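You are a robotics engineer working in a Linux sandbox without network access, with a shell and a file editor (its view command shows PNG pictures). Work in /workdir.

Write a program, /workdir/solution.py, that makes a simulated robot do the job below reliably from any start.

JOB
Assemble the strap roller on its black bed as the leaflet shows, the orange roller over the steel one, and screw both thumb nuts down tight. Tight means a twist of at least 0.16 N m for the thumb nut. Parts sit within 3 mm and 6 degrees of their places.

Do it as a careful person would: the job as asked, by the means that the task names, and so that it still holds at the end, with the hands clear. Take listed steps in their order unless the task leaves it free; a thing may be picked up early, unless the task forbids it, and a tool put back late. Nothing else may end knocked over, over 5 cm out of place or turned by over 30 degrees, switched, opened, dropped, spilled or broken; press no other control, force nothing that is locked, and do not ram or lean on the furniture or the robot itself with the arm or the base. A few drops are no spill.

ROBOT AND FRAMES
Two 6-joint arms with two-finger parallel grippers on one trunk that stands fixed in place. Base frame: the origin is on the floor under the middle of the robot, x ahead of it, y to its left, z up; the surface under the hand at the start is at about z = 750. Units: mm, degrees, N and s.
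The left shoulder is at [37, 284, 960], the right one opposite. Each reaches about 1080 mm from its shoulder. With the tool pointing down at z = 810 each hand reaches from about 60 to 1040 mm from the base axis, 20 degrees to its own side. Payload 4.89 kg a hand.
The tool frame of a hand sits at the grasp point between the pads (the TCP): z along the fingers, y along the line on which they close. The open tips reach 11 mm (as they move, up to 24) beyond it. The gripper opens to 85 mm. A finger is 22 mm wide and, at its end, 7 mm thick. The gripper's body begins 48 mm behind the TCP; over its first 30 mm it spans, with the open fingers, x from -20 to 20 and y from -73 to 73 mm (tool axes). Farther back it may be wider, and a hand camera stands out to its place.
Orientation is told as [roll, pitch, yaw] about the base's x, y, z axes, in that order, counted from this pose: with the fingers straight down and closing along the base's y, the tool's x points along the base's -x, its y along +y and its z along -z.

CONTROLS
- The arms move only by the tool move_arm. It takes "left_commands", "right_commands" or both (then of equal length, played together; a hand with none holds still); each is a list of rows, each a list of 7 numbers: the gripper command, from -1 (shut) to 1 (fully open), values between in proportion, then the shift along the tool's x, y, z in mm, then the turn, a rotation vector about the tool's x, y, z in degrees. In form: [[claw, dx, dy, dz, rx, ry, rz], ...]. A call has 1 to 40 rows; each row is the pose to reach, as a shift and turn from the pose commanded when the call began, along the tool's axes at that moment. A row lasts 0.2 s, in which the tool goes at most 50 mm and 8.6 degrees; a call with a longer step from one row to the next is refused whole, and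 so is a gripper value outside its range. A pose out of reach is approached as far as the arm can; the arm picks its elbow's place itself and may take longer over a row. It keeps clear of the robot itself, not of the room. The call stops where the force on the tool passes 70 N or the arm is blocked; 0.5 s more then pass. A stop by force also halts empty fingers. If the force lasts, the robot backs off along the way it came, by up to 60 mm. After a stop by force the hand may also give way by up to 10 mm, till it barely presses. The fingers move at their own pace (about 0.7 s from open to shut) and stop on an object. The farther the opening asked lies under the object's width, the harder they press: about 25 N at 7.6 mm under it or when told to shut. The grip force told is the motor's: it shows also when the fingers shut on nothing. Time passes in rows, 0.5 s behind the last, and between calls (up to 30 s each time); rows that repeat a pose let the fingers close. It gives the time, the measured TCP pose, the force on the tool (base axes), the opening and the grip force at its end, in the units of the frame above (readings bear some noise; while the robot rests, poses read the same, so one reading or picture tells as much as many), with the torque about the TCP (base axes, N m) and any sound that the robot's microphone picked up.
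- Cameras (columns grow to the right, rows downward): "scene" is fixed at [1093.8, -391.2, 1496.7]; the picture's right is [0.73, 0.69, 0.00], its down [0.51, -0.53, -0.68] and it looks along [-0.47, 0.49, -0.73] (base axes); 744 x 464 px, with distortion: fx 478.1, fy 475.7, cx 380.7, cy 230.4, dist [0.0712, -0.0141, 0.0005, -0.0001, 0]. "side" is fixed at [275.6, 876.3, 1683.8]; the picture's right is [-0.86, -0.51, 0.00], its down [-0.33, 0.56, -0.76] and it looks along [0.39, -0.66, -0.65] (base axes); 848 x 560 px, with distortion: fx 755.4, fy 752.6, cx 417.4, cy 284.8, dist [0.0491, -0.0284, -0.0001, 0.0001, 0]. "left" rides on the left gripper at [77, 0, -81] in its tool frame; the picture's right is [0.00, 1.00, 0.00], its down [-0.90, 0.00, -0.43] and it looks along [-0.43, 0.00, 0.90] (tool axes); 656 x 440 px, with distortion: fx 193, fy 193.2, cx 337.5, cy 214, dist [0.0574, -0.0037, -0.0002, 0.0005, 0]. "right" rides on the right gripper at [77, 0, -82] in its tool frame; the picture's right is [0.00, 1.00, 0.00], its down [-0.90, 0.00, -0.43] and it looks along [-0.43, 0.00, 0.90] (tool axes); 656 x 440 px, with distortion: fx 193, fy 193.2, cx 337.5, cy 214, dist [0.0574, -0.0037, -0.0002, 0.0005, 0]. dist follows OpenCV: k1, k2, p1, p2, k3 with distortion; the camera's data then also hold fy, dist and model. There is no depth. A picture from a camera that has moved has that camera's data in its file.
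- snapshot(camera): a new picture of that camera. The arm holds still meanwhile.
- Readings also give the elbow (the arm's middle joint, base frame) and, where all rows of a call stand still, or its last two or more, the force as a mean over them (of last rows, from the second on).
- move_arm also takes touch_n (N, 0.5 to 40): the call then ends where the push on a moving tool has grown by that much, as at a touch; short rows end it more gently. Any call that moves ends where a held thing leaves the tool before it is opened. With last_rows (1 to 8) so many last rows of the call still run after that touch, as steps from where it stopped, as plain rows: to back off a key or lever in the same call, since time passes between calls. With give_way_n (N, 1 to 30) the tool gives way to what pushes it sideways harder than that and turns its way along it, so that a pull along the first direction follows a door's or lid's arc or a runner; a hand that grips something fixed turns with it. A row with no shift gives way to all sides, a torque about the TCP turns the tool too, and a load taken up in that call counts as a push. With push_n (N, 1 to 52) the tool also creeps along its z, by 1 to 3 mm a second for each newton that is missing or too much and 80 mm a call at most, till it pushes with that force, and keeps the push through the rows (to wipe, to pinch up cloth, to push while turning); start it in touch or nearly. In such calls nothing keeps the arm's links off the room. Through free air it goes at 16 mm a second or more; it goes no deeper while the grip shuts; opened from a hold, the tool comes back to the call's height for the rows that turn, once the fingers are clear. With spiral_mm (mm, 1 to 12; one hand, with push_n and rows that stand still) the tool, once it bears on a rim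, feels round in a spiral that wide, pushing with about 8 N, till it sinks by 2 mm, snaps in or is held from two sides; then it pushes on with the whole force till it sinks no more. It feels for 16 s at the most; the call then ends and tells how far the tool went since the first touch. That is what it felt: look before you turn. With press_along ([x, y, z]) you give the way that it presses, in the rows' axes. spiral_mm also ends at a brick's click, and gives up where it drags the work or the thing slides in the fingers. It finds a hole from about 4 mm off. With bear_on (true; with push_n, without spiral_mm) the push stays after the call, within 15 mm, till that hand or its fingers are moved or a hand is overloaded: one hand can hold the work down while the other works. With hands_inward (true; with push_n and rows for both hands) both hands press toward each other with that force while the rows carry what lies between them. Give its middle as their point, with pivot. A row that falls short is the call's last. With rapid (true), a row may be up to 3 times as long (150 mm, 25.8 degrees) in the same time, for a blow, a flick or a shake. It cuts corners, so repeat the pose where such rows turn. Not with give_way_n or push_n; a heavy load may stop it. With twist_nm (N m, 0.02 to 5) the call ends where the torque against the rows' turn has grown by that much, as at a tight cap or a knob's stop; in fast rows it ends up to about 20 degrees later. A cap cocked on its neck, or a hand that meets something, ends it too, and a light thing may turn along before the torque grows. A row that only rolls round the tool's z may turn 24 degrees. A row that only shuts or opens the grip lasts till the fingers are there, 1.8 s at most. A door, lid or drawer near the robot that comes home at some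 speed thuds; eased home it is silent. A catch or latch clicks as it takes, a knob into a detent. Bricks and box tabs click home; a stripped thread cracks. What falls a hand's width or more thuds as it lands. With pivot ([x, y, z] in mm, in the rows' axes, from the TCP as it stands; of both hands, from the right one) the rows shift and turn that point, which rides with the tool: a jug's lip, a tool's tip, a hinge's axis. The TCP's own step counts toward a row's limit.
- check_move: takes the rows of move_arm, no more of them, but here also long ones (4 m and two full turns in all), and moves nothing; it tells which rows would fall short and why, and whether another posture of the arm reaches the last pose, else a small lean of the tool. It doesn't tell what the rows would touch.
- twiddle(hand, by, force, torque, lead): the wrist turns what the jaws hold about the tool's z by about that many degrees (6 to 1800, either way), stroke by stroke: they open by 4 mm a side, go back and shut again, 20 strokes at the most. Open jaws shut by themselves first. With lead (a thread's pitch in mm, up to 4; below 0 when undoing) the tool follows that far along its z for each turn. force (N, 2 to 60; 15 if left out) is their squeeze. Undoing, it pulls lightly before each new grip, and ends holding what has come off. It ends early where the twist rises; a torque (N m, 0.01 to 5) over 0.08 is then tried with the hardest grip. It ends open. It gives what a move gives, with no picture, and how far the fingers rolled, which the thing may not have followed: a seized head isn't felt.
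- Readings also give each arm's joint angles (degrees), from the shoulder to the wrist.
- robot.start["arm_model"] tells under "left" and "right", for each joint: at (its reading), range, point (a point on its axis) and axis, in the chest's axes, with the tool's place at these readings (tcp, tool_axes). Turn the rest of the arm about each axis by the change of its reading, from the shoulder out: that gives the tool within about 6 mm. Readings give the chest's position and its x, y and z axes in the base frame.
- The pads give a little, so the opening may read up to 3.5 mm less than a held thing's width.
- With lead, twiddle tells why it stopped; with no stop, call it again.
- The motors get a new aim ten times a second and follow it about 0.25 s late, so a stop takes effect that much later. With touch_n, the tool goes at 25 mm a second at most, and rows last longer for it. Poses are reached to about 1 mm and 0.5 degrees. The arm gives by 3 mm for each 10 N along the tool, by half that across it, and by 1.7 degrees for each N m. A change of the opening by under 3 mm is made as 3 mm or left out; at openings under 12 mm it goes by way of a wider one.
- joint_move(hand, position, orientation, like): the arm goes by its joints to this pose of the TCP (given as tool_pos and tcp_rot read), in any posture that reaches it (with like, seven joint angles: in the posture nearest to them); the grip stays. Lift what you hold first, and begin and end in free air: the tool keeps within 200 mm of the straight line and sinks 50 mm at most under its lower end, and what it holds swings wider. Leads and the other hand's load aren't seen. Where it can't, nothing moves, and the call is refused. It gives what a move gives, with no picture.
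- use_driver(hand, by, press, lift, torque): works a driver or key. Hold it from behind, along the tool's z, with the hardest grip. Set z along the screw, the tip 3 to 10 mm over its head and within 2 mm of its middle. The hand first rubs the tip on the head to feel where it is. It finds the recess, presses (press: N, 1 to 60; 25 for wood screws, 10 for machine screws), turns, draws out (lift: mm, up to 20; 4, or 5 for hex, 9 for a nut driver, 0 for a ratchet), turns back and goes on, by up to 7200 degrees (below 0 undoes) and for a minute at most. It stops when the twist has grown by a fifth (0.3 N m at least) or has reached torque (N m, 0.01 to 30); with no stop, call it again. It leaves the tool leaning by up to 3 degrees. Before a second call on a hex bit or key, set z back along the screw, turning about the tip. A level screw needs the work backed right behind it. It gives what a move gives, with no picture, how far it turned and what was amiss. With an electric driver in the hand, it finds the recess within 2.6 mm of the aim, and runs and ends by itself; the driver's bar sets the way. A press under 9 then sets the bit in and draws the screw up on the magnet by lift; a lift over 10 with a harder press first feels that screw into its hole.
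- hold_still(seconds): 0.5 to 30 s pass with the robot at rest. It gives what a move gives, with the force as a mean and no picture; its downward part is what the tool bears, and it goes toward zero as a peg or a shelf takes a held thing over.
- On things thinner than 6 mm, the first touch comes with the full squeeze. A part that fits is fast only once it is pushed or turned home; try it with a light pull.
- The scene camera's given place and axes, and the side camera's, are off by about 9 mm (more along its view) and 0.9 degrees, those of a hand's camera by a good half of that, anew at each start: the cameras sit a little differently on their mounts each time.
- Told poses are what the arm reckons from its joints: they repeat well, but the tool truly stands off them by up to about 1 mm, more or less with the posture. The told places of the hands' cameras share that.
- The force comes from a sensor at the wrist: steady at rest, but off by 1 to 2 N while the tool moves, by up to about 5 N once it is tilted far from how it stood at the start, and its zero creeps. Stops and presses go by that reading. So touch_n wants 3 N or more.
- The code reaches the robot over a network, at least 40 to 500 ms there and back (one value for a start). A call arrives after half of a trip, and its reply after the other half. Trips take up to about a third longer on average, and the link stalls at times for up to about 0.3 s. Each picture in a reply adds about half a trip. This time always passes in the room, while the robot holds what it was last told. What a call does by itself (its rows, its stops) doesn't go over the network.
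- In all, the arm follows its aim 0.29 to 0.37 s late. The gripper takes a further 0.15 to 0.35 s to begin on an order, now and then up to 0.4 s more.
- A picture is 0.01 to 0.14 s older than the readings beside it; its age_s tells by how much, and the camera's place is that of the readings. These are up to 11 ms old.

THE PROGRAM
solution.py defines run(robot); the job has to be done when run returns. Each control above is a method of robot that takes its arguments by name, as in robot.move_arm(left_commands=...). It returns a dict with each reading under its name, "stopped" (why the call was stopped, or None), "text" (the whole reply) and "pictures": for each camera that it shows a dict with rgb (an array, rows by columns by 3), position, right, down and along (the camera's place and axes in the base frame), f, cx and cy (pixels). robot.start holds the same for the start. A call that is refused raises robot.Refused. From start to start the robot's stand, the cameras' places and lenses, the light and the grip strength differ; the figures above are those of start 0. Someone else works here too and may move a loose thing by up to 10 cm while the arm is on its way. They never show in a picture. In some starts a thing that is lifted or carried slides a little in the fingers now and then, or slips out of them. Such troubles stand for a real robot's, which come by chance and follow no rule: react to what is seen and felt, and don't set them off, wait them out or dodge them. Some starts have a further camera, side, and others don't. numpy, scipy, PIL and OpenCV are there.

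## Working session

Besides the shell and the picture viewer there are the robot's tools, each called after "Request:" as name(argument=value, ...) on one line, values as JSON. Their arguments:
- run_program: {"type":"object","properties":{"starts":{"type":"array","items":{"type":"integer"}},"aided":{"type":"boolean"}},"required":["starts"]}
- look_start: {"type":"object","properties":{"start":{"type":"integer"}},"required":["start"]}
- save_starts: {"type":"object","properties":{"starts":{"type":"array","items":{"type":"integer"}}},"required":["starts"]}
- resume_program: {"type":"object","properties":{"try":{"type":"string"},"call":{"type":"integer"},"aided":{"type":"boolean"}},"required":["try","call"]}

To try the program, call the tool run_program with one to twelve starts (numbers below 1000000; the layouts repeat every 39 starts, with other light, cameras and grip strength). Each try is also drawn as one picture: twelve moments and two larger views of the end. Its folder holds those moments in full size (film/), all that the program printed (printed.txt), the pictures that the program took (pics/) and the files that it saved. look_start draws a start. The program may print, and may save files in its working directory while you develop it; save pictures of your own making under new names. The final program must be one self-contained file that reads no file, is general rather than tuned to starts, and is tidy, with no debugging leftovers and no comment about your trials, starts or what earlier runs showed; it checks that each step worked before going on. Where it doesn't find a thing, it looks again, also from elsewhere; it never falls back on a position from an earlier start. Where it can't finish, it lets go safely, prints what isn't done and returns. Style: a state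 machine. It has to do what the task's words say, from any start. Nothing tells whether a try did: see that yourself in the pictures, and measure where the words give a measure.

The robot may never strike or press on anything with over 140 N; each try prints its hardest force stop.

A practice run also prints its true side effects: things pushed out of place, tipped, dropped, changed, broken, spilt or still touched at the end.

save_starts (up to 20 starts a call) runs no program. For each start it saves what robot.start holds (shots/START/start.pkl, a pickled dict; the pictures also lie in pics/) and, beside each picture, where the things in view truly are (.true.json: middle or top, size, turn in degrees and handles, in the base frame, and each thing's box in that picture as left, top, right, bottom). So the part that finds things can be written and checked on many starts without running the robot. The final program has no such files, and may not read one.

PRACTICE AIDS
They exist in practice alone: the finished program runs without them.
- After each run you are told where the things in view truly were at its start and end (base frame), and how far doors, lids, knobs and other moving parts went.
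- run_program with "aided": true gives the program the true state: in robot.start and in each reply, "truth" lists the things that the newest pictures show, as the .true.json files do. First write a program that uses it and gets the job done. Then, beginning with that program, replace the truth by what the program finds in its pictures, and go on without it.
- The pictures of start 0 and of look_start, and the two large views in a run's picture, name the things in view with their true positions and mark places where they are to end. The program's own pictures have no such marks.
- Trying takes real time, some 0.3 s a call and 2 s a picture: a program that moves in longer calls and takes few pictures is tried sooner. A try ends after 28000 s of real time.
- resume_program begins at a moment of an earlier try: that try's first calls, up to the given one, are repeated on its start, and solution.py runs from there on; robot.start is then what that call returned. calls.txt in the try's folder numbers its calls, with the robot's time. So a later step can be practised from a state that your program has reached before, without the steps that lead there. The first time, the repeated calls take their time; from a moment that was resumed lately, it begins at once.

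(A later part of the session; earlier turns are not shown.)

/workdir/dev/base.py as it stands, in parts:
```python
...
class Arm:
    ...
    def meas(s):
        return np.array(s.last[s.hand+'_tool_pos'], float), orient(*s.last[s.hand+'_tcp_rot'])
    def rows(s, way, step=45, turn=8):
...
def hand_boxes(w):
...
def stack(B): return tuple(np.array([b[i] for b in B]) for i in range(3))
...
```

View /workdir/v/a.png

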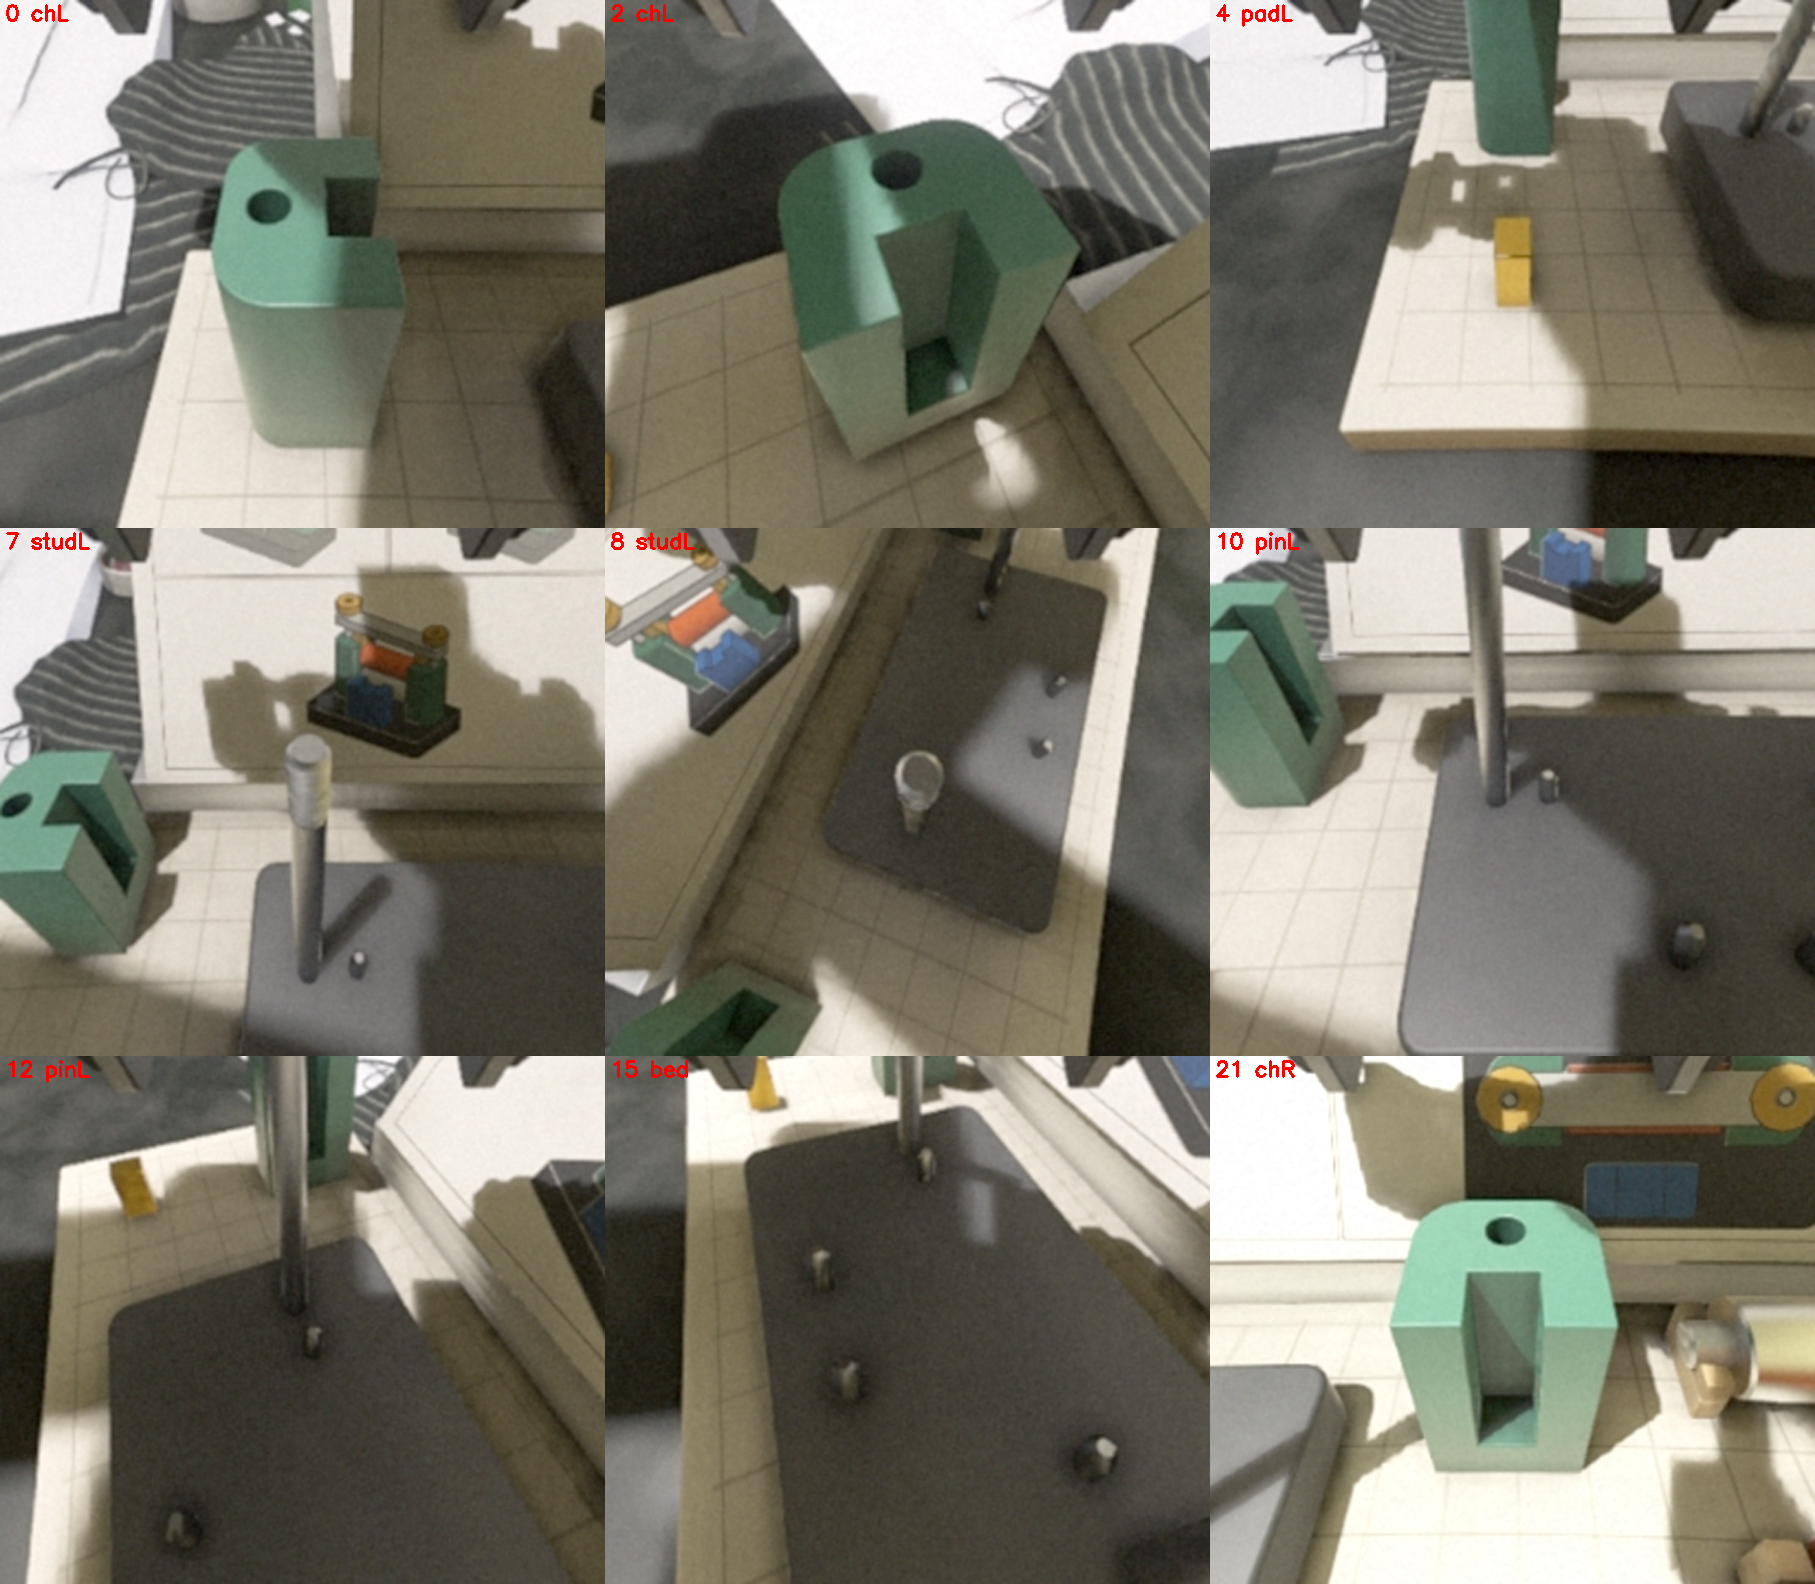

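View /workdir/v/b.png

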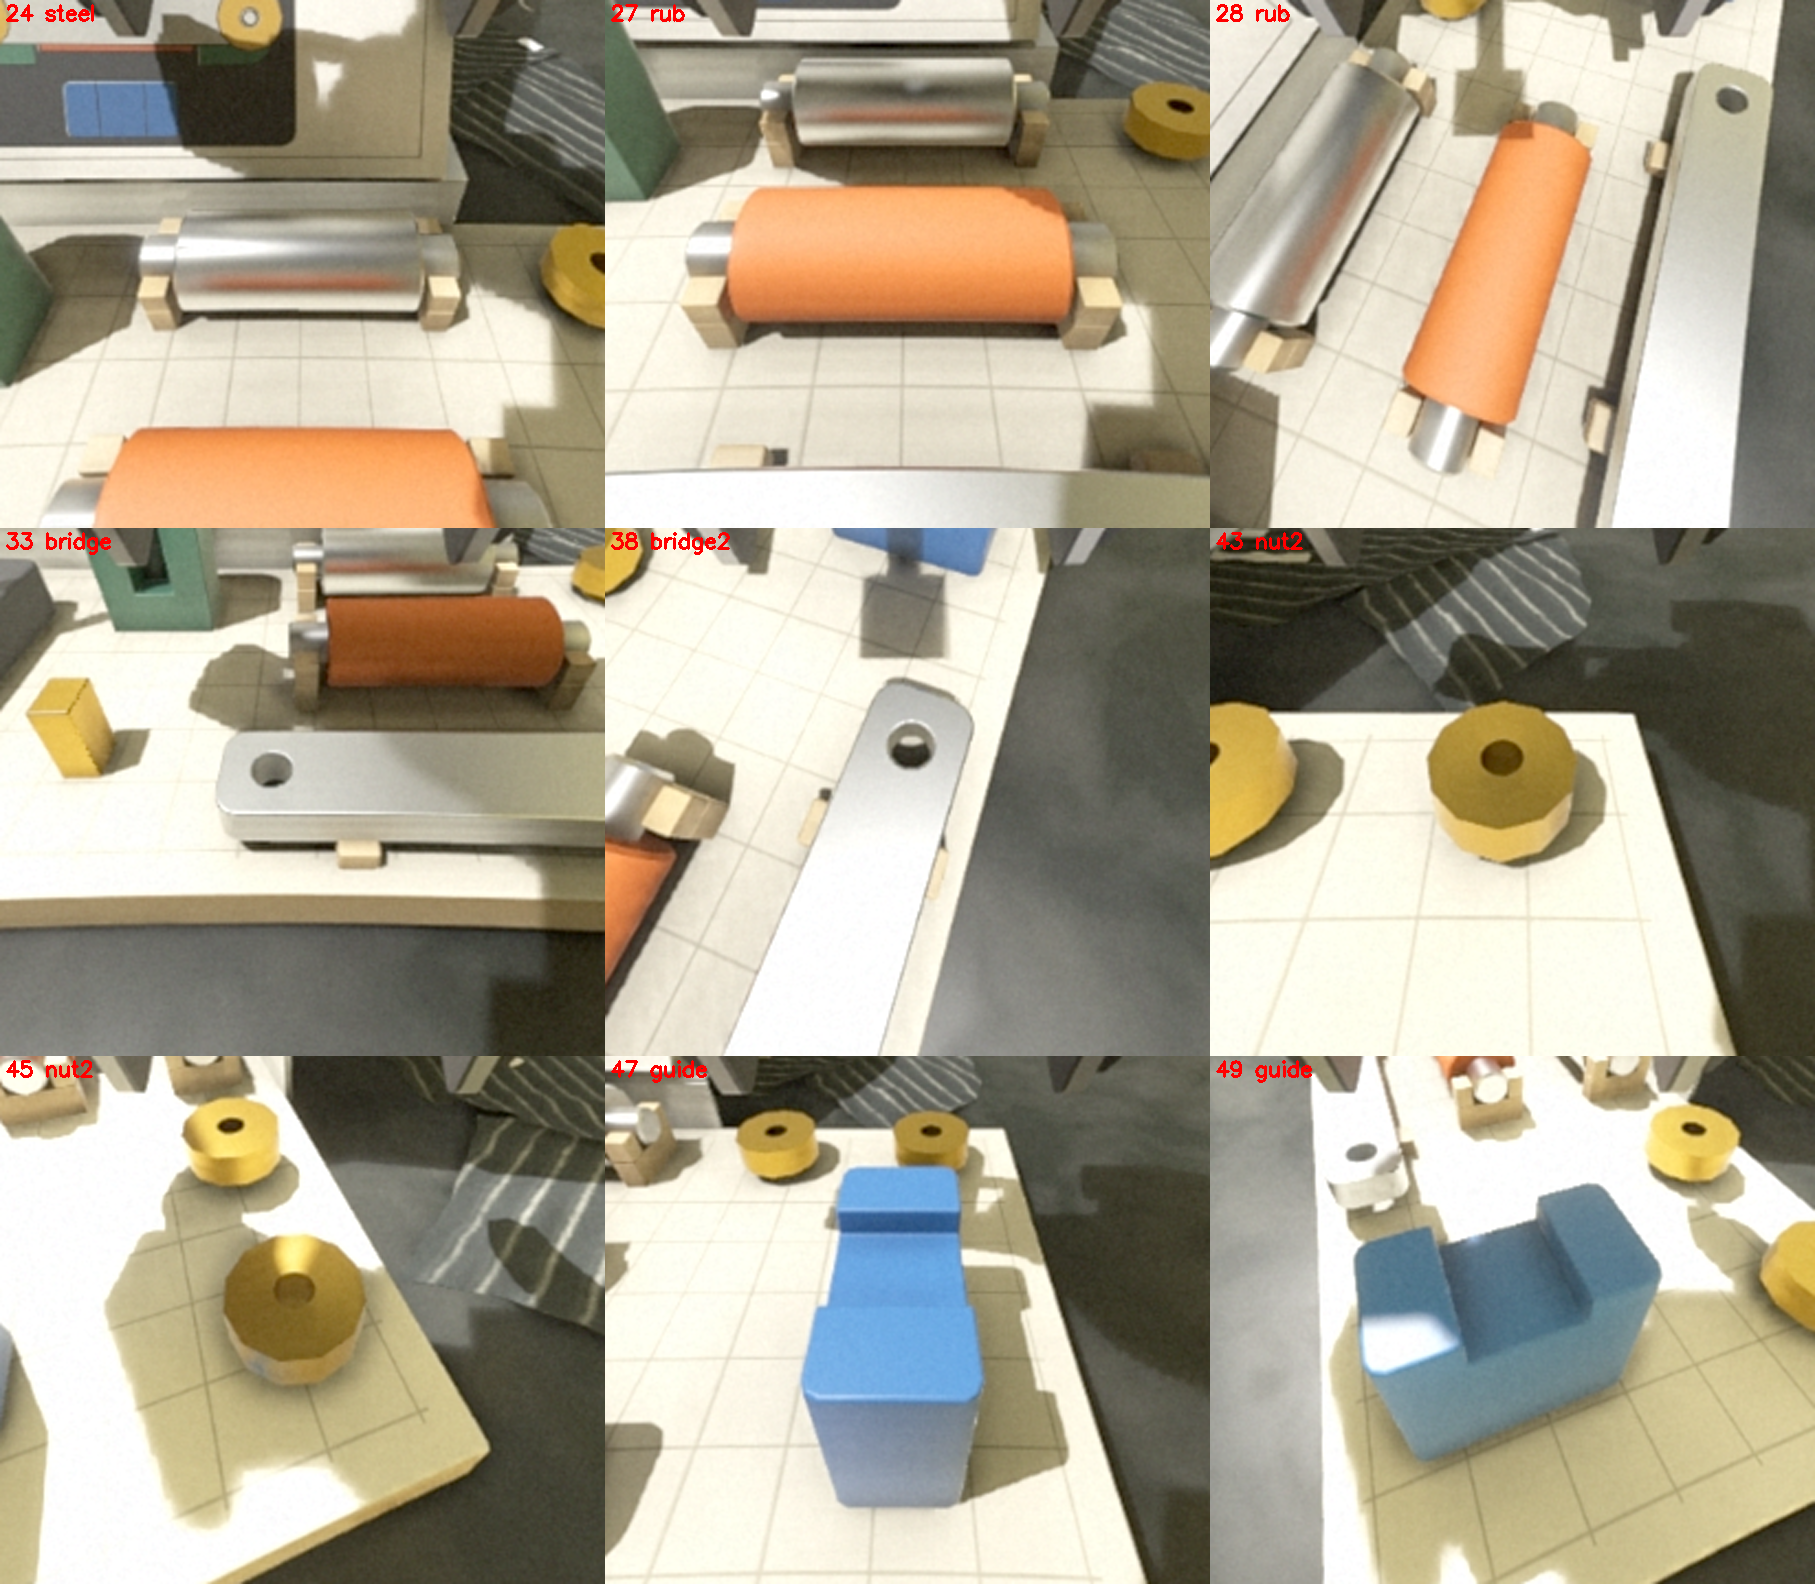

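```bash
cd /workdir; cat > dev/geo.py <<'EOF'
import numpy as np
import cv2
from scipy.spatial.transform import Rotation

X, Y, Z = np.eye(3)


def pose(p=(0, 0, 0), turn=None):
    """A 4 x 4 pose from a place and a rotation matrix."""
    m = np.eye(4)
    m[:3, 3] = p
    if turn is not None:
        m[:3, :3] = turn
    return m


def about(axis, degrees):
    return cv2.Rodrigues(np.asarray(axis, float) * np.radians(degrees))[0]


def inverse(m):
    return pose(-m[:3, :3].T @ m[:3, 3], m[:3, :3].T)


def apply(m, points):
    return np.asarray(points, float) @ m[:3, :3].T + m[:3, 3]


def rotvec(turn):
    return Rotation.from_matrix(turn).as_rotvec()


def nudged(m, twist):
    """The pose shifted and turned about its own origin, along the outer axes."""
    return pose(m[:3, 3] + twist[:3], cv2.Rodrigues(np.array(twist[3:], float))[0] @ m[:3, :3])


def difference(m, start):
    return np.r_[m[:3, 3] - start[:3, 3], rotvec(m[:3, :3] @ start[:3, :3].T)]


def unit(v):
    v = np.asarray(v, float)
    return v / np.maximum(np.linalg.norm(v, axis=-1, keepdims=True), 1e-9)


class Boxes:
    """A body as a union of turned boxes."""

    def __init__(self, items=()):
        items = list(items)
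        self.middle = np.array([i[0] for i in items], float).reshape(-1, 3)
        self.axes = np.array([i[1] for i in items], float).reshape(-1, 3, 3)
        self.half = np.array([i[2] for i in items], float).reshape(-1, 3)

    @staticmethod
    def of(middle, axes, half):
        boxes = Boxes()
        boxes.middle, boxes.axes, boxes.half = middle, axes, half
        return boxes

    @staticmethod
    def join(bodies):
        bodies = [Boxes(), *bodies]
        return Boxes.of(*(np.concatenate([getattr(b, k) for b in bodies]) for k in ("middle", "axes", "half")))

    def at(self, m):
        return Boxes.of(apply(m, self.middle), m[:3, :3] @ self.axes, self.half)

    def hides(self, eye, points, margin):
        """Which points have a box, grown by the margin, between them and the eye."""
        if not len(self.half) or not len(points):
            return np.zeros(len(points), bool)
        start = np.einsum("bi,bij->bj", eye - self.middle, self.axes)[:, None]
        step = (points - eye) @ self.axes
        step[np.abs(step) < 1e-6] = 1e-6
        half = np.maximum(self.half + margin, 0.01)[:, None]
        middle, spread = -start / step, half / np.abs(step)
        enter, leave = (middle - spread).max(2), (middle + spread).min(2)
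        return ((enter < leave) & (enter < 1) & (enter > 0)).any(0)

    def gap(self, other, limit=25.0):
        """A lower bound of the distance between two bodies, up to the limit."""
        apart = other.middle[None] - self.middle[:, None]
        extent = [(np.abs(b.axes) * b.half[:, None]).sum(2) for b in (self, other)]
        i, j = np.nonzero((np.abs(apart) - extent[0][:, None] - extent[1][None]).max(2) < limit)
        if not len(i):
            return limit
        a, b = self.axes[i].transpose(0, 2, 1), other.axes[j].transpose(0, 2, 1)
        crossed = np.cross(a[:, :, None], b[:, None]).reshape(-1, 9, 3)
        lines = np.concatenate([a, b, unit(crossed)], 1)
        gaps = (np.abs(lines @ apart[i, j][:, :, None]) - np.abs(lines @ self.axes[i]) @ self.half[i][:, :, None]
                - np.abs(lines @ other.axes[j]) @ other.half[j][:, :, None])[:, :, 0]
        gaps[:, 6:][np.linalg.norm(crossed, axis=2) < 1e-3] = -1e3
        return min(limit, gaps.max(1).min())


def block(xs, ys, zs):
    spans = np.sort(np.array([xs, ys, zs], float))
    return spans.mean(1), np.eye(3), (spans[:, 1] - spans[:, 0]) / 2


def circle(radius, x=0.0, y=0.0, corners=36):
    angles = (np.arange(corners) + 0.5) * 2 * np.pi / corners
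    return np.c_[x + radius * np.cos(angles), y + radius * np.sin(angles)]


def rounded(xs, ys, radii):
    """A rectangle's outline with rounded corners, anticlockwise from the corner at the highest x and y."""
    outline = []
    for k, radius in enumerate(np.broadcast_to(radii, 4)):
        sx, sy = ((1, 1), (-1, 1), (-1, -1), (1, -1))[k]
        angles = np.radians(90 * k + np.linspace(0, 90, 7 if radius else 1))
        outline.append(np.c_[xs[sx > 0] + radius * (np.cos(angles) - sx), ys[sy > 0] + radius * (np.sin(angles) - sy)])
    return np.vstack(outline)


class Shape:
    """What a thing looks like: sampled edges with the normals of their two faces, and boxes that fill it."""

    def __init__(self, spacing=2.0):
        self.spacing, self.lines, self.blocks = spacing, [], []

    def line(self, a, b, face, other_face, smooth=False):
        a, b = np.array(a, float), np.array(b, float)
        length = np.linalg.norm(b - a)
        count = max(1, int(round(length / self.spacing + 0.013)))
        for share in (np.arange(count) + 0.5) / count:
            self.lines.append(np.r_[a + share * (b - a), unit(b - a), face, other_face, smooth, length / count])

    def rim(self, outline, z, up, closed=True):
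        for a, b in zip(outline, np.roll(outline, -1, 0) if closed else outline[1:]):
            self.line([*a, z], [*b, z], up * Z, unit([b[1] - a[1], a[0] - b[0], 0]))

    def posts(self, outline, z0, z1, top_outline=None):
        sides = unit(np.c_[(np.roll(outline, -1, 0) - outline)[:, ::-1] * [1, -1], np.zeros(len(outline))])
        tops = outline if top_outline is None else top_outline
        for corner, top, side, before in zip(outline, tops, sides, np.roll(sides, 1, 0)):
            self.line([*corner, z0], [*top, z1], side, before, smooth=side @ before > 0.8)

    def prism(self, outline, z0, z1):
        self.rim(outline, z0, -1)
        self.rim(outline, z1, 1)
        self.posts(outline, z0, z1)

    def fill(self, xs, ys, zs, radius=0.0):
        cut = np.array([radius, -radius]) * 0.6
        self.blocks.append(block(xs, ys + cut, zs))
        if radius:
            self.blocks.append(block(xs + cut, ys, zs))

    def fill_round(self, radius, zs, x=0.0, y=0.0, boxes=6):
        half = [radius, radius * np.tan(np.pi / 2 / boxes), (zs[1] - zs[0]) / 2]
        for k in range(boxes):
            self.blocks.append((np.array([x, y, np.mean(zs)]), about(Z, 180 * k / boxes), half))

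    def done(self, frame=np.eye(4)):
        lines, turn = np.array(self.lines).reshape(-1, 14), frame[:3, :3].T
        self.points = apply(frame, lines[:, :3])
        self.along, self.face, self.other_face = lines[:, 3:6] @ turn, lines[:, 6:9] @ turn, lines[:, 9:12] @ turn
        self.smooth, self.length = lines[:, 12] > 0, lines[:, 13]
        self.body = Boxes(self.blocks).at(frame)
        return self

    def seen_from(self, eye):
        """The edge samples that show from a place in the shape's frame."""
        rays = eye - self.points
        one, other = (rays * self.face).sum(1) > 0, (rays * self.other_face).sum(1) > 0
        index = np.nonzero(np.where(self.smooth, one ^ other, one | other))[0]
        return index[~self.body.hides(eye, self.points[index], -0.7)]
EOF
cat > dev/measure.py <<'EOF'
import sys,pickle
exec(open('/workdir/dev/geo.py').read())
from PIL import Image
import importlib.util
sp=importlib.util.spec_from_file_location('b','/workdir/dev/base.py'); B=importlib.util.module_from_spec(sp); sp.loader.exec_module(B)
P=dict(bed_h=20.,bed_r=8.,bed_x=48.,bed_y=82.,sx=14.,sy=62.,sr=4.,sz=144.,tipr=3.,tiph=2.,px=14.,py=46.,pr=2.5,ph=10.,ptr=1.5,gx=-26.,gy=14.,gr=2.8,gh=12.,gtr=1.5,
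  c_w=21.,c_d=17.,c_h=74.,c_r=10.,c_hy=6.,c_hr=4.6,c_sw=7.5,c_sy=-4.,c_sz=14.,
  r_r=15.,r_l=35.,r_jr=7.,r_jl=48.5,r_z=19.,p_x=7.,p_y=5.5,p_h=28.,b_x=12.,b_y=74.,b_h=12.,b_z=8.,b_r=6.,b_hy=62.,b_hr=4.8,
  n_r=15.,n_h=17.,n_z=5.,n_hub=8.,n_hr=4.,g_x=13.,g_y=26.,g_h=47.,g_r=3.,g_sy=12.,g_sz=40.,bd_x0=-80.,bd_x1=80.,bd_y0=-425.,bd_y1=195.)
def shapes(P):
    globals().update(P); S={}
    s=Shape(3); o=rounded((-bed_x,bed_x),(-bed_y,bed_y),bed_r); s.prism(o,0,bed_h); s.fill((-bed_x,bed_x),(-bed_y,bed_y),(0,bed_h),bed_r)
    s.spacing=1.5
    for g in(1,-1):
        s.posts(circle(sr,sx,g*sy),bed_h,sz-tiph); s.rim(circle(tipr,sx,g*sy,12),sz,1); s.fill_round(sr,(bed_h,sz),sx,g*sy,4)
        s.posts(circle(sr,sx,g*sy),sz-tiph,sz,circle(tipr,sx,g*sy))
        s.posts(circle(pr,px,g*py),bed_h,bed_h+ph-3); s.rim(circle(ptr,px,g*py,8),bed_h+ph,1)
        s.posts(circle(gr,gx,g*gy),bed_h,bed_h+gh-3); s.rim(circle(gtr,gx,g*gy,8),bed_h+gh,1)
    S['bed']=s.done()
    s=Shape(); o=rounded((-c_w,c_w),(-c_d,c_d),(c_r,c_r,0,0)); slot=np.array([[-c_sw,-c_d],[-c_sw,c_sy],[c_sw,c_sy],[c_sw,-c_d]])
    s.rim(o,0,-1); s.posts(o,0,c_h); s.rim(np.vstack([o[:-1],slot,o[-1:]]),c_h,1); s.rim(circle(c_hr,0,c_hy,16)[::-1],c_h,1)
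    for g in(1,-1):
        s.line([g*c_sw,-c_d,c_sz],[g*c_sw,-c_d,c_h],-Y,-g*X); s.fill((g*c_sw,g*c_w),(-c_d,c_d-c_r*.6),(0,c_h))
    s.line([-c_sw,-c_d,c_sz],[c_sw,-c_d,c_sz],-Y,Z); s.fill((-c_w+c_r*.6,c_w-c_r*.6),(c_sy,c_d),(0,c_h)); s.fill((-c_w,c_w),(-c_d,c_sy+1),(0,c_sz))
    S['cheek']=s.done()
    s=Shape(); s.prism(circle(r_r,corners=48),-r_l,r_l); s.fill_round(r_r,(-r_l,r_l)); s.fill_round(r_jr,(-r_jl,r_jl))
    for g in(1,-1): s.posts(circle(r_jr),g*r_l,g*r_jl); s.rim(circle(r_jr,corners=20),g*r_jl,g)
    S['roller']=s.done(pose([0,0,r_z],about(X,90)))
    s=Shape(); s.prism(rounded((-p_x,p_x),(-p_y,p_y),0),0,p_h); s.fill((-p_x,p_x),(-p_y,p_y),(0,p_h)); S['pad']=s.done()
    s=Shape(); s.prism(rounded((-b_x,b_x),(-b_y,b_y),b_r),b_z,b_z+b_h); s.fill((-b_x,b_x),(-b_y,b_y),(b_z,b_z+b_h),b_r)
    for g in(1,-1): s.rim(circle(b_hr,0,g*b_hy,16)[::-1],b_z+b_h,1)
    S['bridge']=s.done()
    s=Shape(); s.prism(circle(n_r,corners=12),n_z,n_h); s.rim(circle(n_hr,corners=16)[::-1],n_h,1); s.fill_round(n_r*.966,(n_z,n_h)); S['nut']=s.done()
    s=Shape(); o=rounded((-g_x,g_x),(-g_y,g_y),g_r); s.rim(o,0,-1); s.posts(o,0,g_h); s.fill((-g_x,g_x),(-g_y,g_y),(0,g_sz),g_r)
    for g in(1,-1):
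        s.rim(g*rounded((-g_x,g_x),(g_sy,g_y),(g_r,g_r,0,0)),g_h,1); s.fill((-g_x,g_x),(g*g_sy,g*(g_y-1)),(0,g_h))
        s.line([g*g_x,-g_sy,g_sz],[g*g_x,g_sy,g_sz],g*X,Z)
        for k in(1,-1): s.line([g*g_x,k*g_sy,g_sz],[g*g_x,k*g_sy,g_h],g*X,-k*Y)
    S['guide']=s.done()
    s=Shape(6); s.rim(rounded((bd_x0,bd_x1),(bd_y0,bd_y1),0),0,1); S['board']=s.done()
    return S
def project(c,T,pts):
    q=apply(inverse(T),pts); x=q[:,0]/q[:,2]; y=q[:,1]/q[:,2]; k1,k2,p1,p2,k3=c['dist']; r=x*x+y*y; d=1+r*(k1+r*(k2+r*k3))
    return np.c_[c['f']*(x*d+2*p1*x*y+p2*(r+2*x*x))+c['cx'],c['fy']*(y*d+p1*(r+2*y*y)+2*p2*x*y)+c['cy']],(q[:,2]>20)&(r<2.5)
def campose(c):
    R=np.column_stack([c['right'],c['down'],c['along']]); u,_,v=np.linalg.svd(R); return pose(c['position'],u@v)
shots=pickle.load(open(sys.argv[1],'rb')); b=np.array([760,55,774.])
things=[['bed',0,0,0],['board',0,0,0],['cheek',45,150,0],['cheek',45,-132,-90],['pad',-37,150,0],['pad',-37,-127,0],['roller',57,-235,0],['roller',-3,-235,0],['bridge',-55,-245,0],['guide',-30,-380,90],['nut',57,-330,15],['nut',57,-390,15]]
T=[pose(b+[t[1],t[2],0],about(Z,t[3])) for t in things]
mount={'left':np.zeros(6),'right':np.zeros(6)}; fix=[np.zeros(6) for s in shots]
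def cam(i): return nudged(campose(shots[i][2])@pose(mount[shots[i][0]][:3],cv2.Rodrigues(mount[shots[i][0]][3:])[0]),fix[i])
imgs=[cv2.GaussianBlur(s[2]['rgb'].astype(np.float32),(0,0),0.6) for s in shots]
H=Boxes(B.hand_boxes(85)[:10])
def visible(i,S):
    C=cam(i); eye=C[:3,3]; out=[]
    for k,t in enumerate(things):
        s=S[t[0]]; idx=s.seen_from(apply(inverse(T[k]),eye)); pts=apply(T[k],s.points[idx])
        uv,ok=project(shots[i][2],C,pts); ok&=(uv[:,0]>10)&(uv[:,0]<645)&(uv[:,1]>10)&(uv[:,1]<430)&(np.linalg.norm(pts-eye,axis=1)<(330 if t[0] in('bed','board') else 240))
        idx,pts=idx[ok],pts[ok]
        oth=Boxes.join([S[u[0]].body.at(T[j]) for j,u in enumerate(things) if j!=k]+[H.at(pose(*shots[i][3]))])
        ok=~oth.hides(eye,pts,1.5); out.append(idx[ok])
    return out
def draw(i,S):
    im=cv2.resize(shots[i][2]['rgb'],None,fx=4,fy=4,interpolation=cv2.INTER_CUBIC)
    for k,idx in enumerate(visible(i,S)):
        for u in project(shots[i][2],cam(i),apply(T[k],S[things[k][0]].points[idx]))[0]: cv2.circle(im,(int((u[0]+.5)*64-8),int((u[1]+.5)*64-8)),20,(255,0,255),-1,cv2.LINE_AA,4)
    return im[120:1080,800:1900][::-1,::-1]
def step(sig,free,move_things,viewsig):
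    S=shapes(P); dS={}
    for n in free:
        Q=dict(P);Q[n]+=1e-4; dS[n]=shapes(Q)
    nv=len(shots); N=12+6*nv+6*len(T)+len(free); A=np.zeros((N,N)); g=np.zeros(N); stats=[]
    for i,sh in enumerate(shots):
        C=cam(i)
        for k,idx in enumerate(visible(i,S)):
            if len(idx)<3: continue
            s=S[things[k][0]]; pts=apply(T[k],s.points[idx]); uv=project(sh[2],C,pts)[0]
            J=np.stack([(project(sh[2],C,pts+e*1e-3)[0]-uv)/1e-3 for e in np.eye(3)],2)
            tv=(J@(s.along[idx]@T[k][:3,:3].T)[:,:,None])[:,:,0]; ln=np.linalg.norm(tv,axis=1)*s.length[idx]; t=unit(tv); n=t[:,::-1]*[1,-1]
            L=int(sig*3+2); o=np.arange(-L*2,L*2+1)/2; prof=0
            for d in(-1,0,1):
                q=(uv[:,None]+n[:,None]*o[None,:,None]+d*t[:,None]).astype(np.float32); prof=prof+cv2.remap(imgs[i],q[...,0],q[...,1],cv2.INTER_CUBIC)/3
            G=np.linalg.norm(prof[:,2:]-prof[:,:-2],axis=2); a,m,c=G[:,:-2],G[:,1:-1],G[:,2:]
            pk=(m>a)&(m>=c)&(m>4); off=o[2:-2]+0.25*(a-c)/np.minimum(a-2*m+c,-1e-6)*pk
            w=pk*(m/(m+15))*np.exp(-off**2/2/sig**2); tot=w.sum(1); r=(w*off).sum(1)/(tot+1e-9); wt=tot/(tot+0.15)*np.minimum(ln,3)/3/max(sig,.7)**2
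            gw=(n[:,None]@J)[:,0]; rows=np.zeros((len(idx),18+len(free)))
            jc=-np.c_[gw,np.cross(pts-C[:3,3],gw)]; h=0 if sh[0]=='left' else 6
            rows[:,:3]=jc[:,:3]@C[:3,:3]; rows[:,3:6]=jc[:,3:]@C[:3,:3]; rows[:,6:12]=jc; rows[:,12:18]=np.c_[gw,np.cross(pts-T[k][:3,3],gw)]
            for j,nm in enumerate(free):
                d=dS[nm][things[k][0]]
                if len(d.points)==len(s.points): rows[:,18+j]=(((d.points[idx]-s.points[idx])/1e-4@T[k][:3,:3].T)*gw).sum(1)
            col=np.r_[h:h+6,12+6*i:18+6*i,12+6*nv+6*k:18+6*nv+6*k,N-len(free):N]
            A[np.ix_(col,col)]+=rows.T@(rows*wt[:,None]); g[col]+=rows.T@(wt*r); stats.append((np.mean(tot>0.1),np.sqrt((wt*r*r).sum()/(wt.sum()+1e-9))))
    sd=np.r_[np.tile([5,5,5,.02,.02,.02],2),np.tile([viewsig]*3+[viewsig*.003]*3,nv),np.concatenate([[m,m,1e-3,1e-5,1e-5,m*.03] for m in move_things]),np.full(len(free),sig*1.5)]
    cur=np.r_[mount['left'],mount['right'],np.concatenate(fix),np.zeros(6*len(T)+len(free))]
    d=np.linalg.solve(A+np.diag(sd**-2.),g-cur/sd**2)
    mount['left']+=d[:6]; mount['right']+=d[6:12]
    for i in range(nv): fix[i]+=d[12+6*i:18+6*i]
    for k in range(len(T)): T[k]=nudged(T[k],d[12+6*nv+6*k:18+6*nv+6*k])
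    for j,nm in enumerate(free): P[nm]+=d[N-len(free)+j]
    print(sig,np.mean(stats,0).round(3),flush=True)
if __name__=='__main__':
    mv=[1e-3,1e-3]+[1e-3]*10
    for sig in(6,5,4,3,2): step(sig,[],mv,0.05)
    print(mount)
    free=['sx','sy','bed_h','c_hy','c_sy','c_sz','bd_x0','bd_x1','bd_y0','bd_y1','gx','gy','py','n_z','g_sz','g_sy','r_l']
    for sig in(4,3,3,2,2): step(sig,free,mv[:10]+[.5,.5],0.1)
    print({k:round(v,2) for k,v in P.items()})
    free=[k for k in P if k not in('n_hub',)]
    for sig in(1.5,1.2,1,.8,.7,.6,.6): step(sig,free,[1e-3,1e-3]+[.3]*10,0.4)
    print({k:round(float(v),2) for k,v in P.items()}); print({h:np.r_[m[:3],np.degrees(m[3:])].round(2) for h,m in mount.items()})
    for t,m in zip(things,T): print(t,(m[:3,3]-b).round(2),np.degrees(rotvec(m[:3,:3])).round(2))
    for s,f in zip(shots,fix): print(s[0],s[1],f[:3].round(2),np.degrees(f[3:]).round(2))
    S=shapes(P); pickle.dump((P,T,mount,fix),open('/workdir/dev/meas.pkl','wb'))
    for name,idx in(('a',[2,7,15,21]),('b',[27,33,45,49])):
        ims=[draw(i,S) for i in idx]; Image.fromarray(np.vstack([np.hstack(ims[:2]),np.hstack(ims[2:])])).save(f'/workdir/v/{name}.png')
EOF
time python3 dev/measure.py runs/005_start18/shots.pkl
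```

```text
6 [0.949 3.282]
5 [0.942 2.779]
4 [0.93 2.24]
3 [0.908 1.755]
2 [0.856 1.31 ]
{'left': array([ 0.84997123, -0.49173618, -0.34592012,  0.0185855 ,  0.005921  ,
        0.0037284 ]), 'right': array([-9.87436614e-01, -2.49072850e-01, -4.82650638e+00,  7.28670078e-03,
        1.83082085e-03,  1.29100622e-03])}
4 [0.962 1.952]
3 [0.965 1.461]
3 [0.984 1.282]
2 [0.975 0.923]
2 [0.987 0.783]
{'bed_h': np.float64(24.5), 'bed_r': 8.0, 'bed_x': 48.0, 'bed_y': 82.0, 'sx': np.float64(12.46), 'sy': np.float64(61.14), 'sr': 4.0, 'sz': 144.0, 'tipr': 3.0, 'tiph': 2.0, 'px': 14.0, 'py': np.float64(45.11), 'pr': 2.5, 'ph': 10.0, 'ptr': 1.5, 'gx': np.float64(-29.0), 'gy': np.float64(14.51), 'gr': 2.8, 'gh': 12.0, 'gtr': 1.5, 'c_w': 21.0, 'c_d': 17.0, 'c_h': 74.0, 'c_r': 10.0, 'c_hy': np.float64(7.23), 'c_hr': 4.6, 'c_sw': 7.5, 'c_sy': np.float64(-4.34), 'c_sz': np.float64(19.95), 'r_r': 15.0, 'r_l': np.float64(35.47), 'r_jr': 7.0, 'r_jl': 48.5, 'r_z': 19.0, 'p_x': 7.0, 'p_y': 5.5, 'p_h': 28.0, 'b_x': 12.0, 'b_y': 74.0, 'b_h': 12.0, 'b_z': 8.0, 'b_r': 6.0, 'b_hy': 62.0, 'b_hr': 4.8, 'n_r': 15.0, 'n_h': 17.0, 'n_z': np.float64(4.39), 'n_hub': 8.0, 'n_hr': 4.0, 'g_x': 13.0, 'g_y': 26.0, 'g_h': 47.0, 'g_r': 3.0, 'g_sy': np.float64(10.99), 'g_sz': np.float64(40.11), 'bd_x0': np.float64(-75.23), 'bd_x1': np.float64(84.19), 'bd_y0': np.float64(-425.16), 'bd_y1': np.float64(195.05)}
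1.5 [0.984 0.593]
1.2 [0.977 0.436]
1 [0.969 0.393]
0.8 [0.955 0.381]
0.7 [0.943 0.372]
0.6 [0.928 0.361]
0.6 [0.927 0.359]
{'bed_h': 24.27, 'bed_r': 6.95, 'bed_x': 47.4, 'bed_y': 81.37, 'sx': 12.24, 'sy': 61.0, 'sr': 3.97, 'sz': 143.79, 'tipr': 3.05, 'tiph': 2.5, 'px': 13.32, 'py': 45.15, 'pr': 1.79, 'ph': 10.64, 'ptr': 1.59, 'gx': -29.8, 'gy': 14.93, 'gr': 2.92, 'gh': 12.56, 'gtr': 0.3, 'c_w': 20.89, 'c_d': 16.93, 'c_h': 73.71, 'c_r': 11.87, 'c_hy': 6.99, 'c_hr': 4.57, 'c_sw': 7.6, 'c_sy': -4.54, 'c_sz': 19.28, 'r_r': 15.03, 'r_l': 35.09, 'r_jr': 7.03, 'r_jl': 47.85, 'r_z': 18.65, 'p_x': 6.74, 'p_y': 5.17, 'p_h': 27.79, 'b_x': 11.78, 'b_y': 73.71, 'b_h': 11.94, 'b_z': 7.87, 'b_r': 5.74, 'b_hy': 61.04, 'b_hr': 5.04, 'n_r': 14.97, 'n_h': 16.85, 'n_z': 5.61, 'n_hub': 8.0, 'n_hr': 4.2, 'g_x': 12.76, 'g_y': 25.79, 'g_h': 46.73, 'g_r': 2.81, 'g_sy': 11.17, 'g_sz': 39.72, 'bd_x0': -75.0, 'bd_x1': 84.41, 'bd_y0': -424.96, 'bd_y1': 194.88}
{'left': array([ 0.53, -3.34, -1.95, -0.05,  0.49,  0.37]), 'right': array([-2.55, -3.01, -8.35, -0.37,  0.65,  0.01])}
['bed', 0, 0, 0] [ 0. -0.  0.] [-0. -0.  0.]
['board', 0, 0, 0] [ 0. -0. -0.] [ 0. -0.  0.]
['cheek', 45, 150, 0] [ 45.13 150.09   0.  ] [0.   0.   0.14]
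['cheek', 45, -132, -90] [  45.26 -132.05   -0.  ] [ -0.    -0.   -90.31]
['pad', -37, 150, 0] [-37.07 149.97  -0.  ] [-0.   -0.   -0.57]
['pad', -37, -127, 0] [ -36.96 -127.06    0.  ] [-0.    0.    0.64]
['roller', 57, -235, 0] [  57.16 -235.01   -0.  ] [-0.   -0.   -0.15]
['roller', -3, -235, 0] [  -2.87 -234.94    0.  ] [-0.    0.   -0.09]
['bridge', -55, -245, 0] [ -54.93 -245.12   -0.  ] [-0.    0.   -0.04]
['guide', -30, -380, 90] [ -29.98 -380.13    0.  ] [-0.    0.   89.94]
['nut', 57, -330, 15] [  57.04 -330.35   -0.  ] [-0.   -0.   14.93]
['nut', 57, -390, 15] [  56.93 -390.28    0.  ] [-0.   -0.   15.14]
left chL [-0.57  0.18  0.06] [-0.    0.01  0.01]
left chL [-0.26  0.01 -0.7 ] [-0.01  0.11 -0.01]
left chL [ 0.49  0.6  -0.17] [0.06 0.14 0.01]
left padL [ 0.9   0.21 -0.47] [0.01 0.05 0.02]
left padL [-0.66  0.31 -0.02] [-0.01 -0.09  0.  ]
left padL [-0.51 -0.13 -0.06] [ 0.   -0.01  0.04]
left padL [ 0.11  0.58 -0.08] [-0.05 -0.02  0.12]
left studL [-0.48  0.2   0.26] [-0.03 -0.05 -0.05]
left studL [-0.2   0.08 -0.29] [ 0.01  0.06 -0.02]
left studL [0.25 0.31 0.14] [0.07 0.03 0.  ]
left pinL [-0.67  0.34 -0.16] [-0.01 -0.04  0.06]
left pinL [-0.5  -0.19 -0.03] [0.07 0.09 0.03]
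left pinL [-0.13  0.38  0.25] [-0.    0.03 -0.03]
left bed [-0.64  0.33  0.25] [-0.03  0.05 -0.  ]
left bed [-0.45 -0.39 -0.1 ] [0.05 0.03 0.  ]
left bed [0.25 0.73 0.09] [0.05 0.04 0.04]
left studR [-0.59  0.37 -0.25] [ 0.05 -0.02 -0.01]
left studR [-0.08  0.17 -0.02] [ 0.11  0.03 -0.11]
left padR [-0.58  0.32  0.11] [-0.03  0.04 -0.03]
left padR [-0.81  0.14 -0.13] [-0.02  0.01 -0.03]
left padR [-0.24  0.34  0.36] [ 0.01 -0.01  0.02]
right chR [-0.15  0.17  0.09] [-0.06 -0.02  0.  ]
right chR [-0.34 -0.27  0.93] [ 0.12 -0.01  0.04]
right chR [-0.35  0.16  0.18] [0.02 0.02 0.02]
right steel [-0.14  0.25  0.07] [-0.02  0.   -0.05]
right steel [-0.15 -0.25  0.07] [ 0.01  0.01 -0.03]
right steel [-0.05 -0.04 -0.15] [0.1  0.02 0.01]
right rub [-0.24  0.11  0.1 ] [-0.03  0.01 -0.  ]
right rub [-0.22 -0.3   0.05] [0.02 0.09 0.02]
right rub [-0.2   0.81  0.09] [-0.04  0.08  0.  ]
right rubend [-0.37 -0.15 -0.05] [-0.02 -0.07  0.05]
right rubend [-0.28 -0.15 -0.05] [-0.01  0.    0.03]
right rubend [-0.46  0.57 -0.1 ] [0.02 0.01 0.07]
right bridge [-0.34 -0.19 -0.03] [-0.03 -0.    0.04]
right bridge [-0.79 -0.39 -0.  ] [ 0.04 -0.02  0.08]
right bridge [-0.39  0.59  0.02] [0.02 0.01 0.02]
right bridge2 [-0.12  0.43 -0.15] [-0.14  0.12 -0.01]
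right bridge2 [-0.2   0.25 -0.04] [-0.02 -0.02  0.02]
right bridge2 [-0.33 -0.25 -0.39] [ 0.   -0.04 -0.01]
right bridge2 [-0.07 -0.    0.08] [0.05 0.1  0.08]
right nut [-0.43 -0.43  0.14] [ 0.1  -0.04  0.  ]
right nut [-0.35 -0.3  -0.03] [ 0.03  0.05 -0.06]
right nut [-0.21 -0.02 -0.11] [ 0.09  0.05 -0.05]
right nut2 [-0.2   0.1  -0.05] [-0.05 -0.   -0.06]
right nut2 [-0.62  0.03  0.11] [-0.08  0.09 -0.11]
right nut2 [-0.48  0.3  -0.31] [ 0.02 -0.01 -0.01]
right guide [-0.32 -0.12 -0.48] [ 0.01  0.06 -0.01]
right guide [-0.19 -0.01 -0.  ] [-0.06 -0.02  0.02]
right guide [-0.29 -0.27  0.  ] [ 0.03  0.07 -0.03]
right guide [-0.52  0.27 -0.27] [0.1  0.02 0.02]
real	1m53.812s
user	2m0.855s
sys	0m0.963s
```

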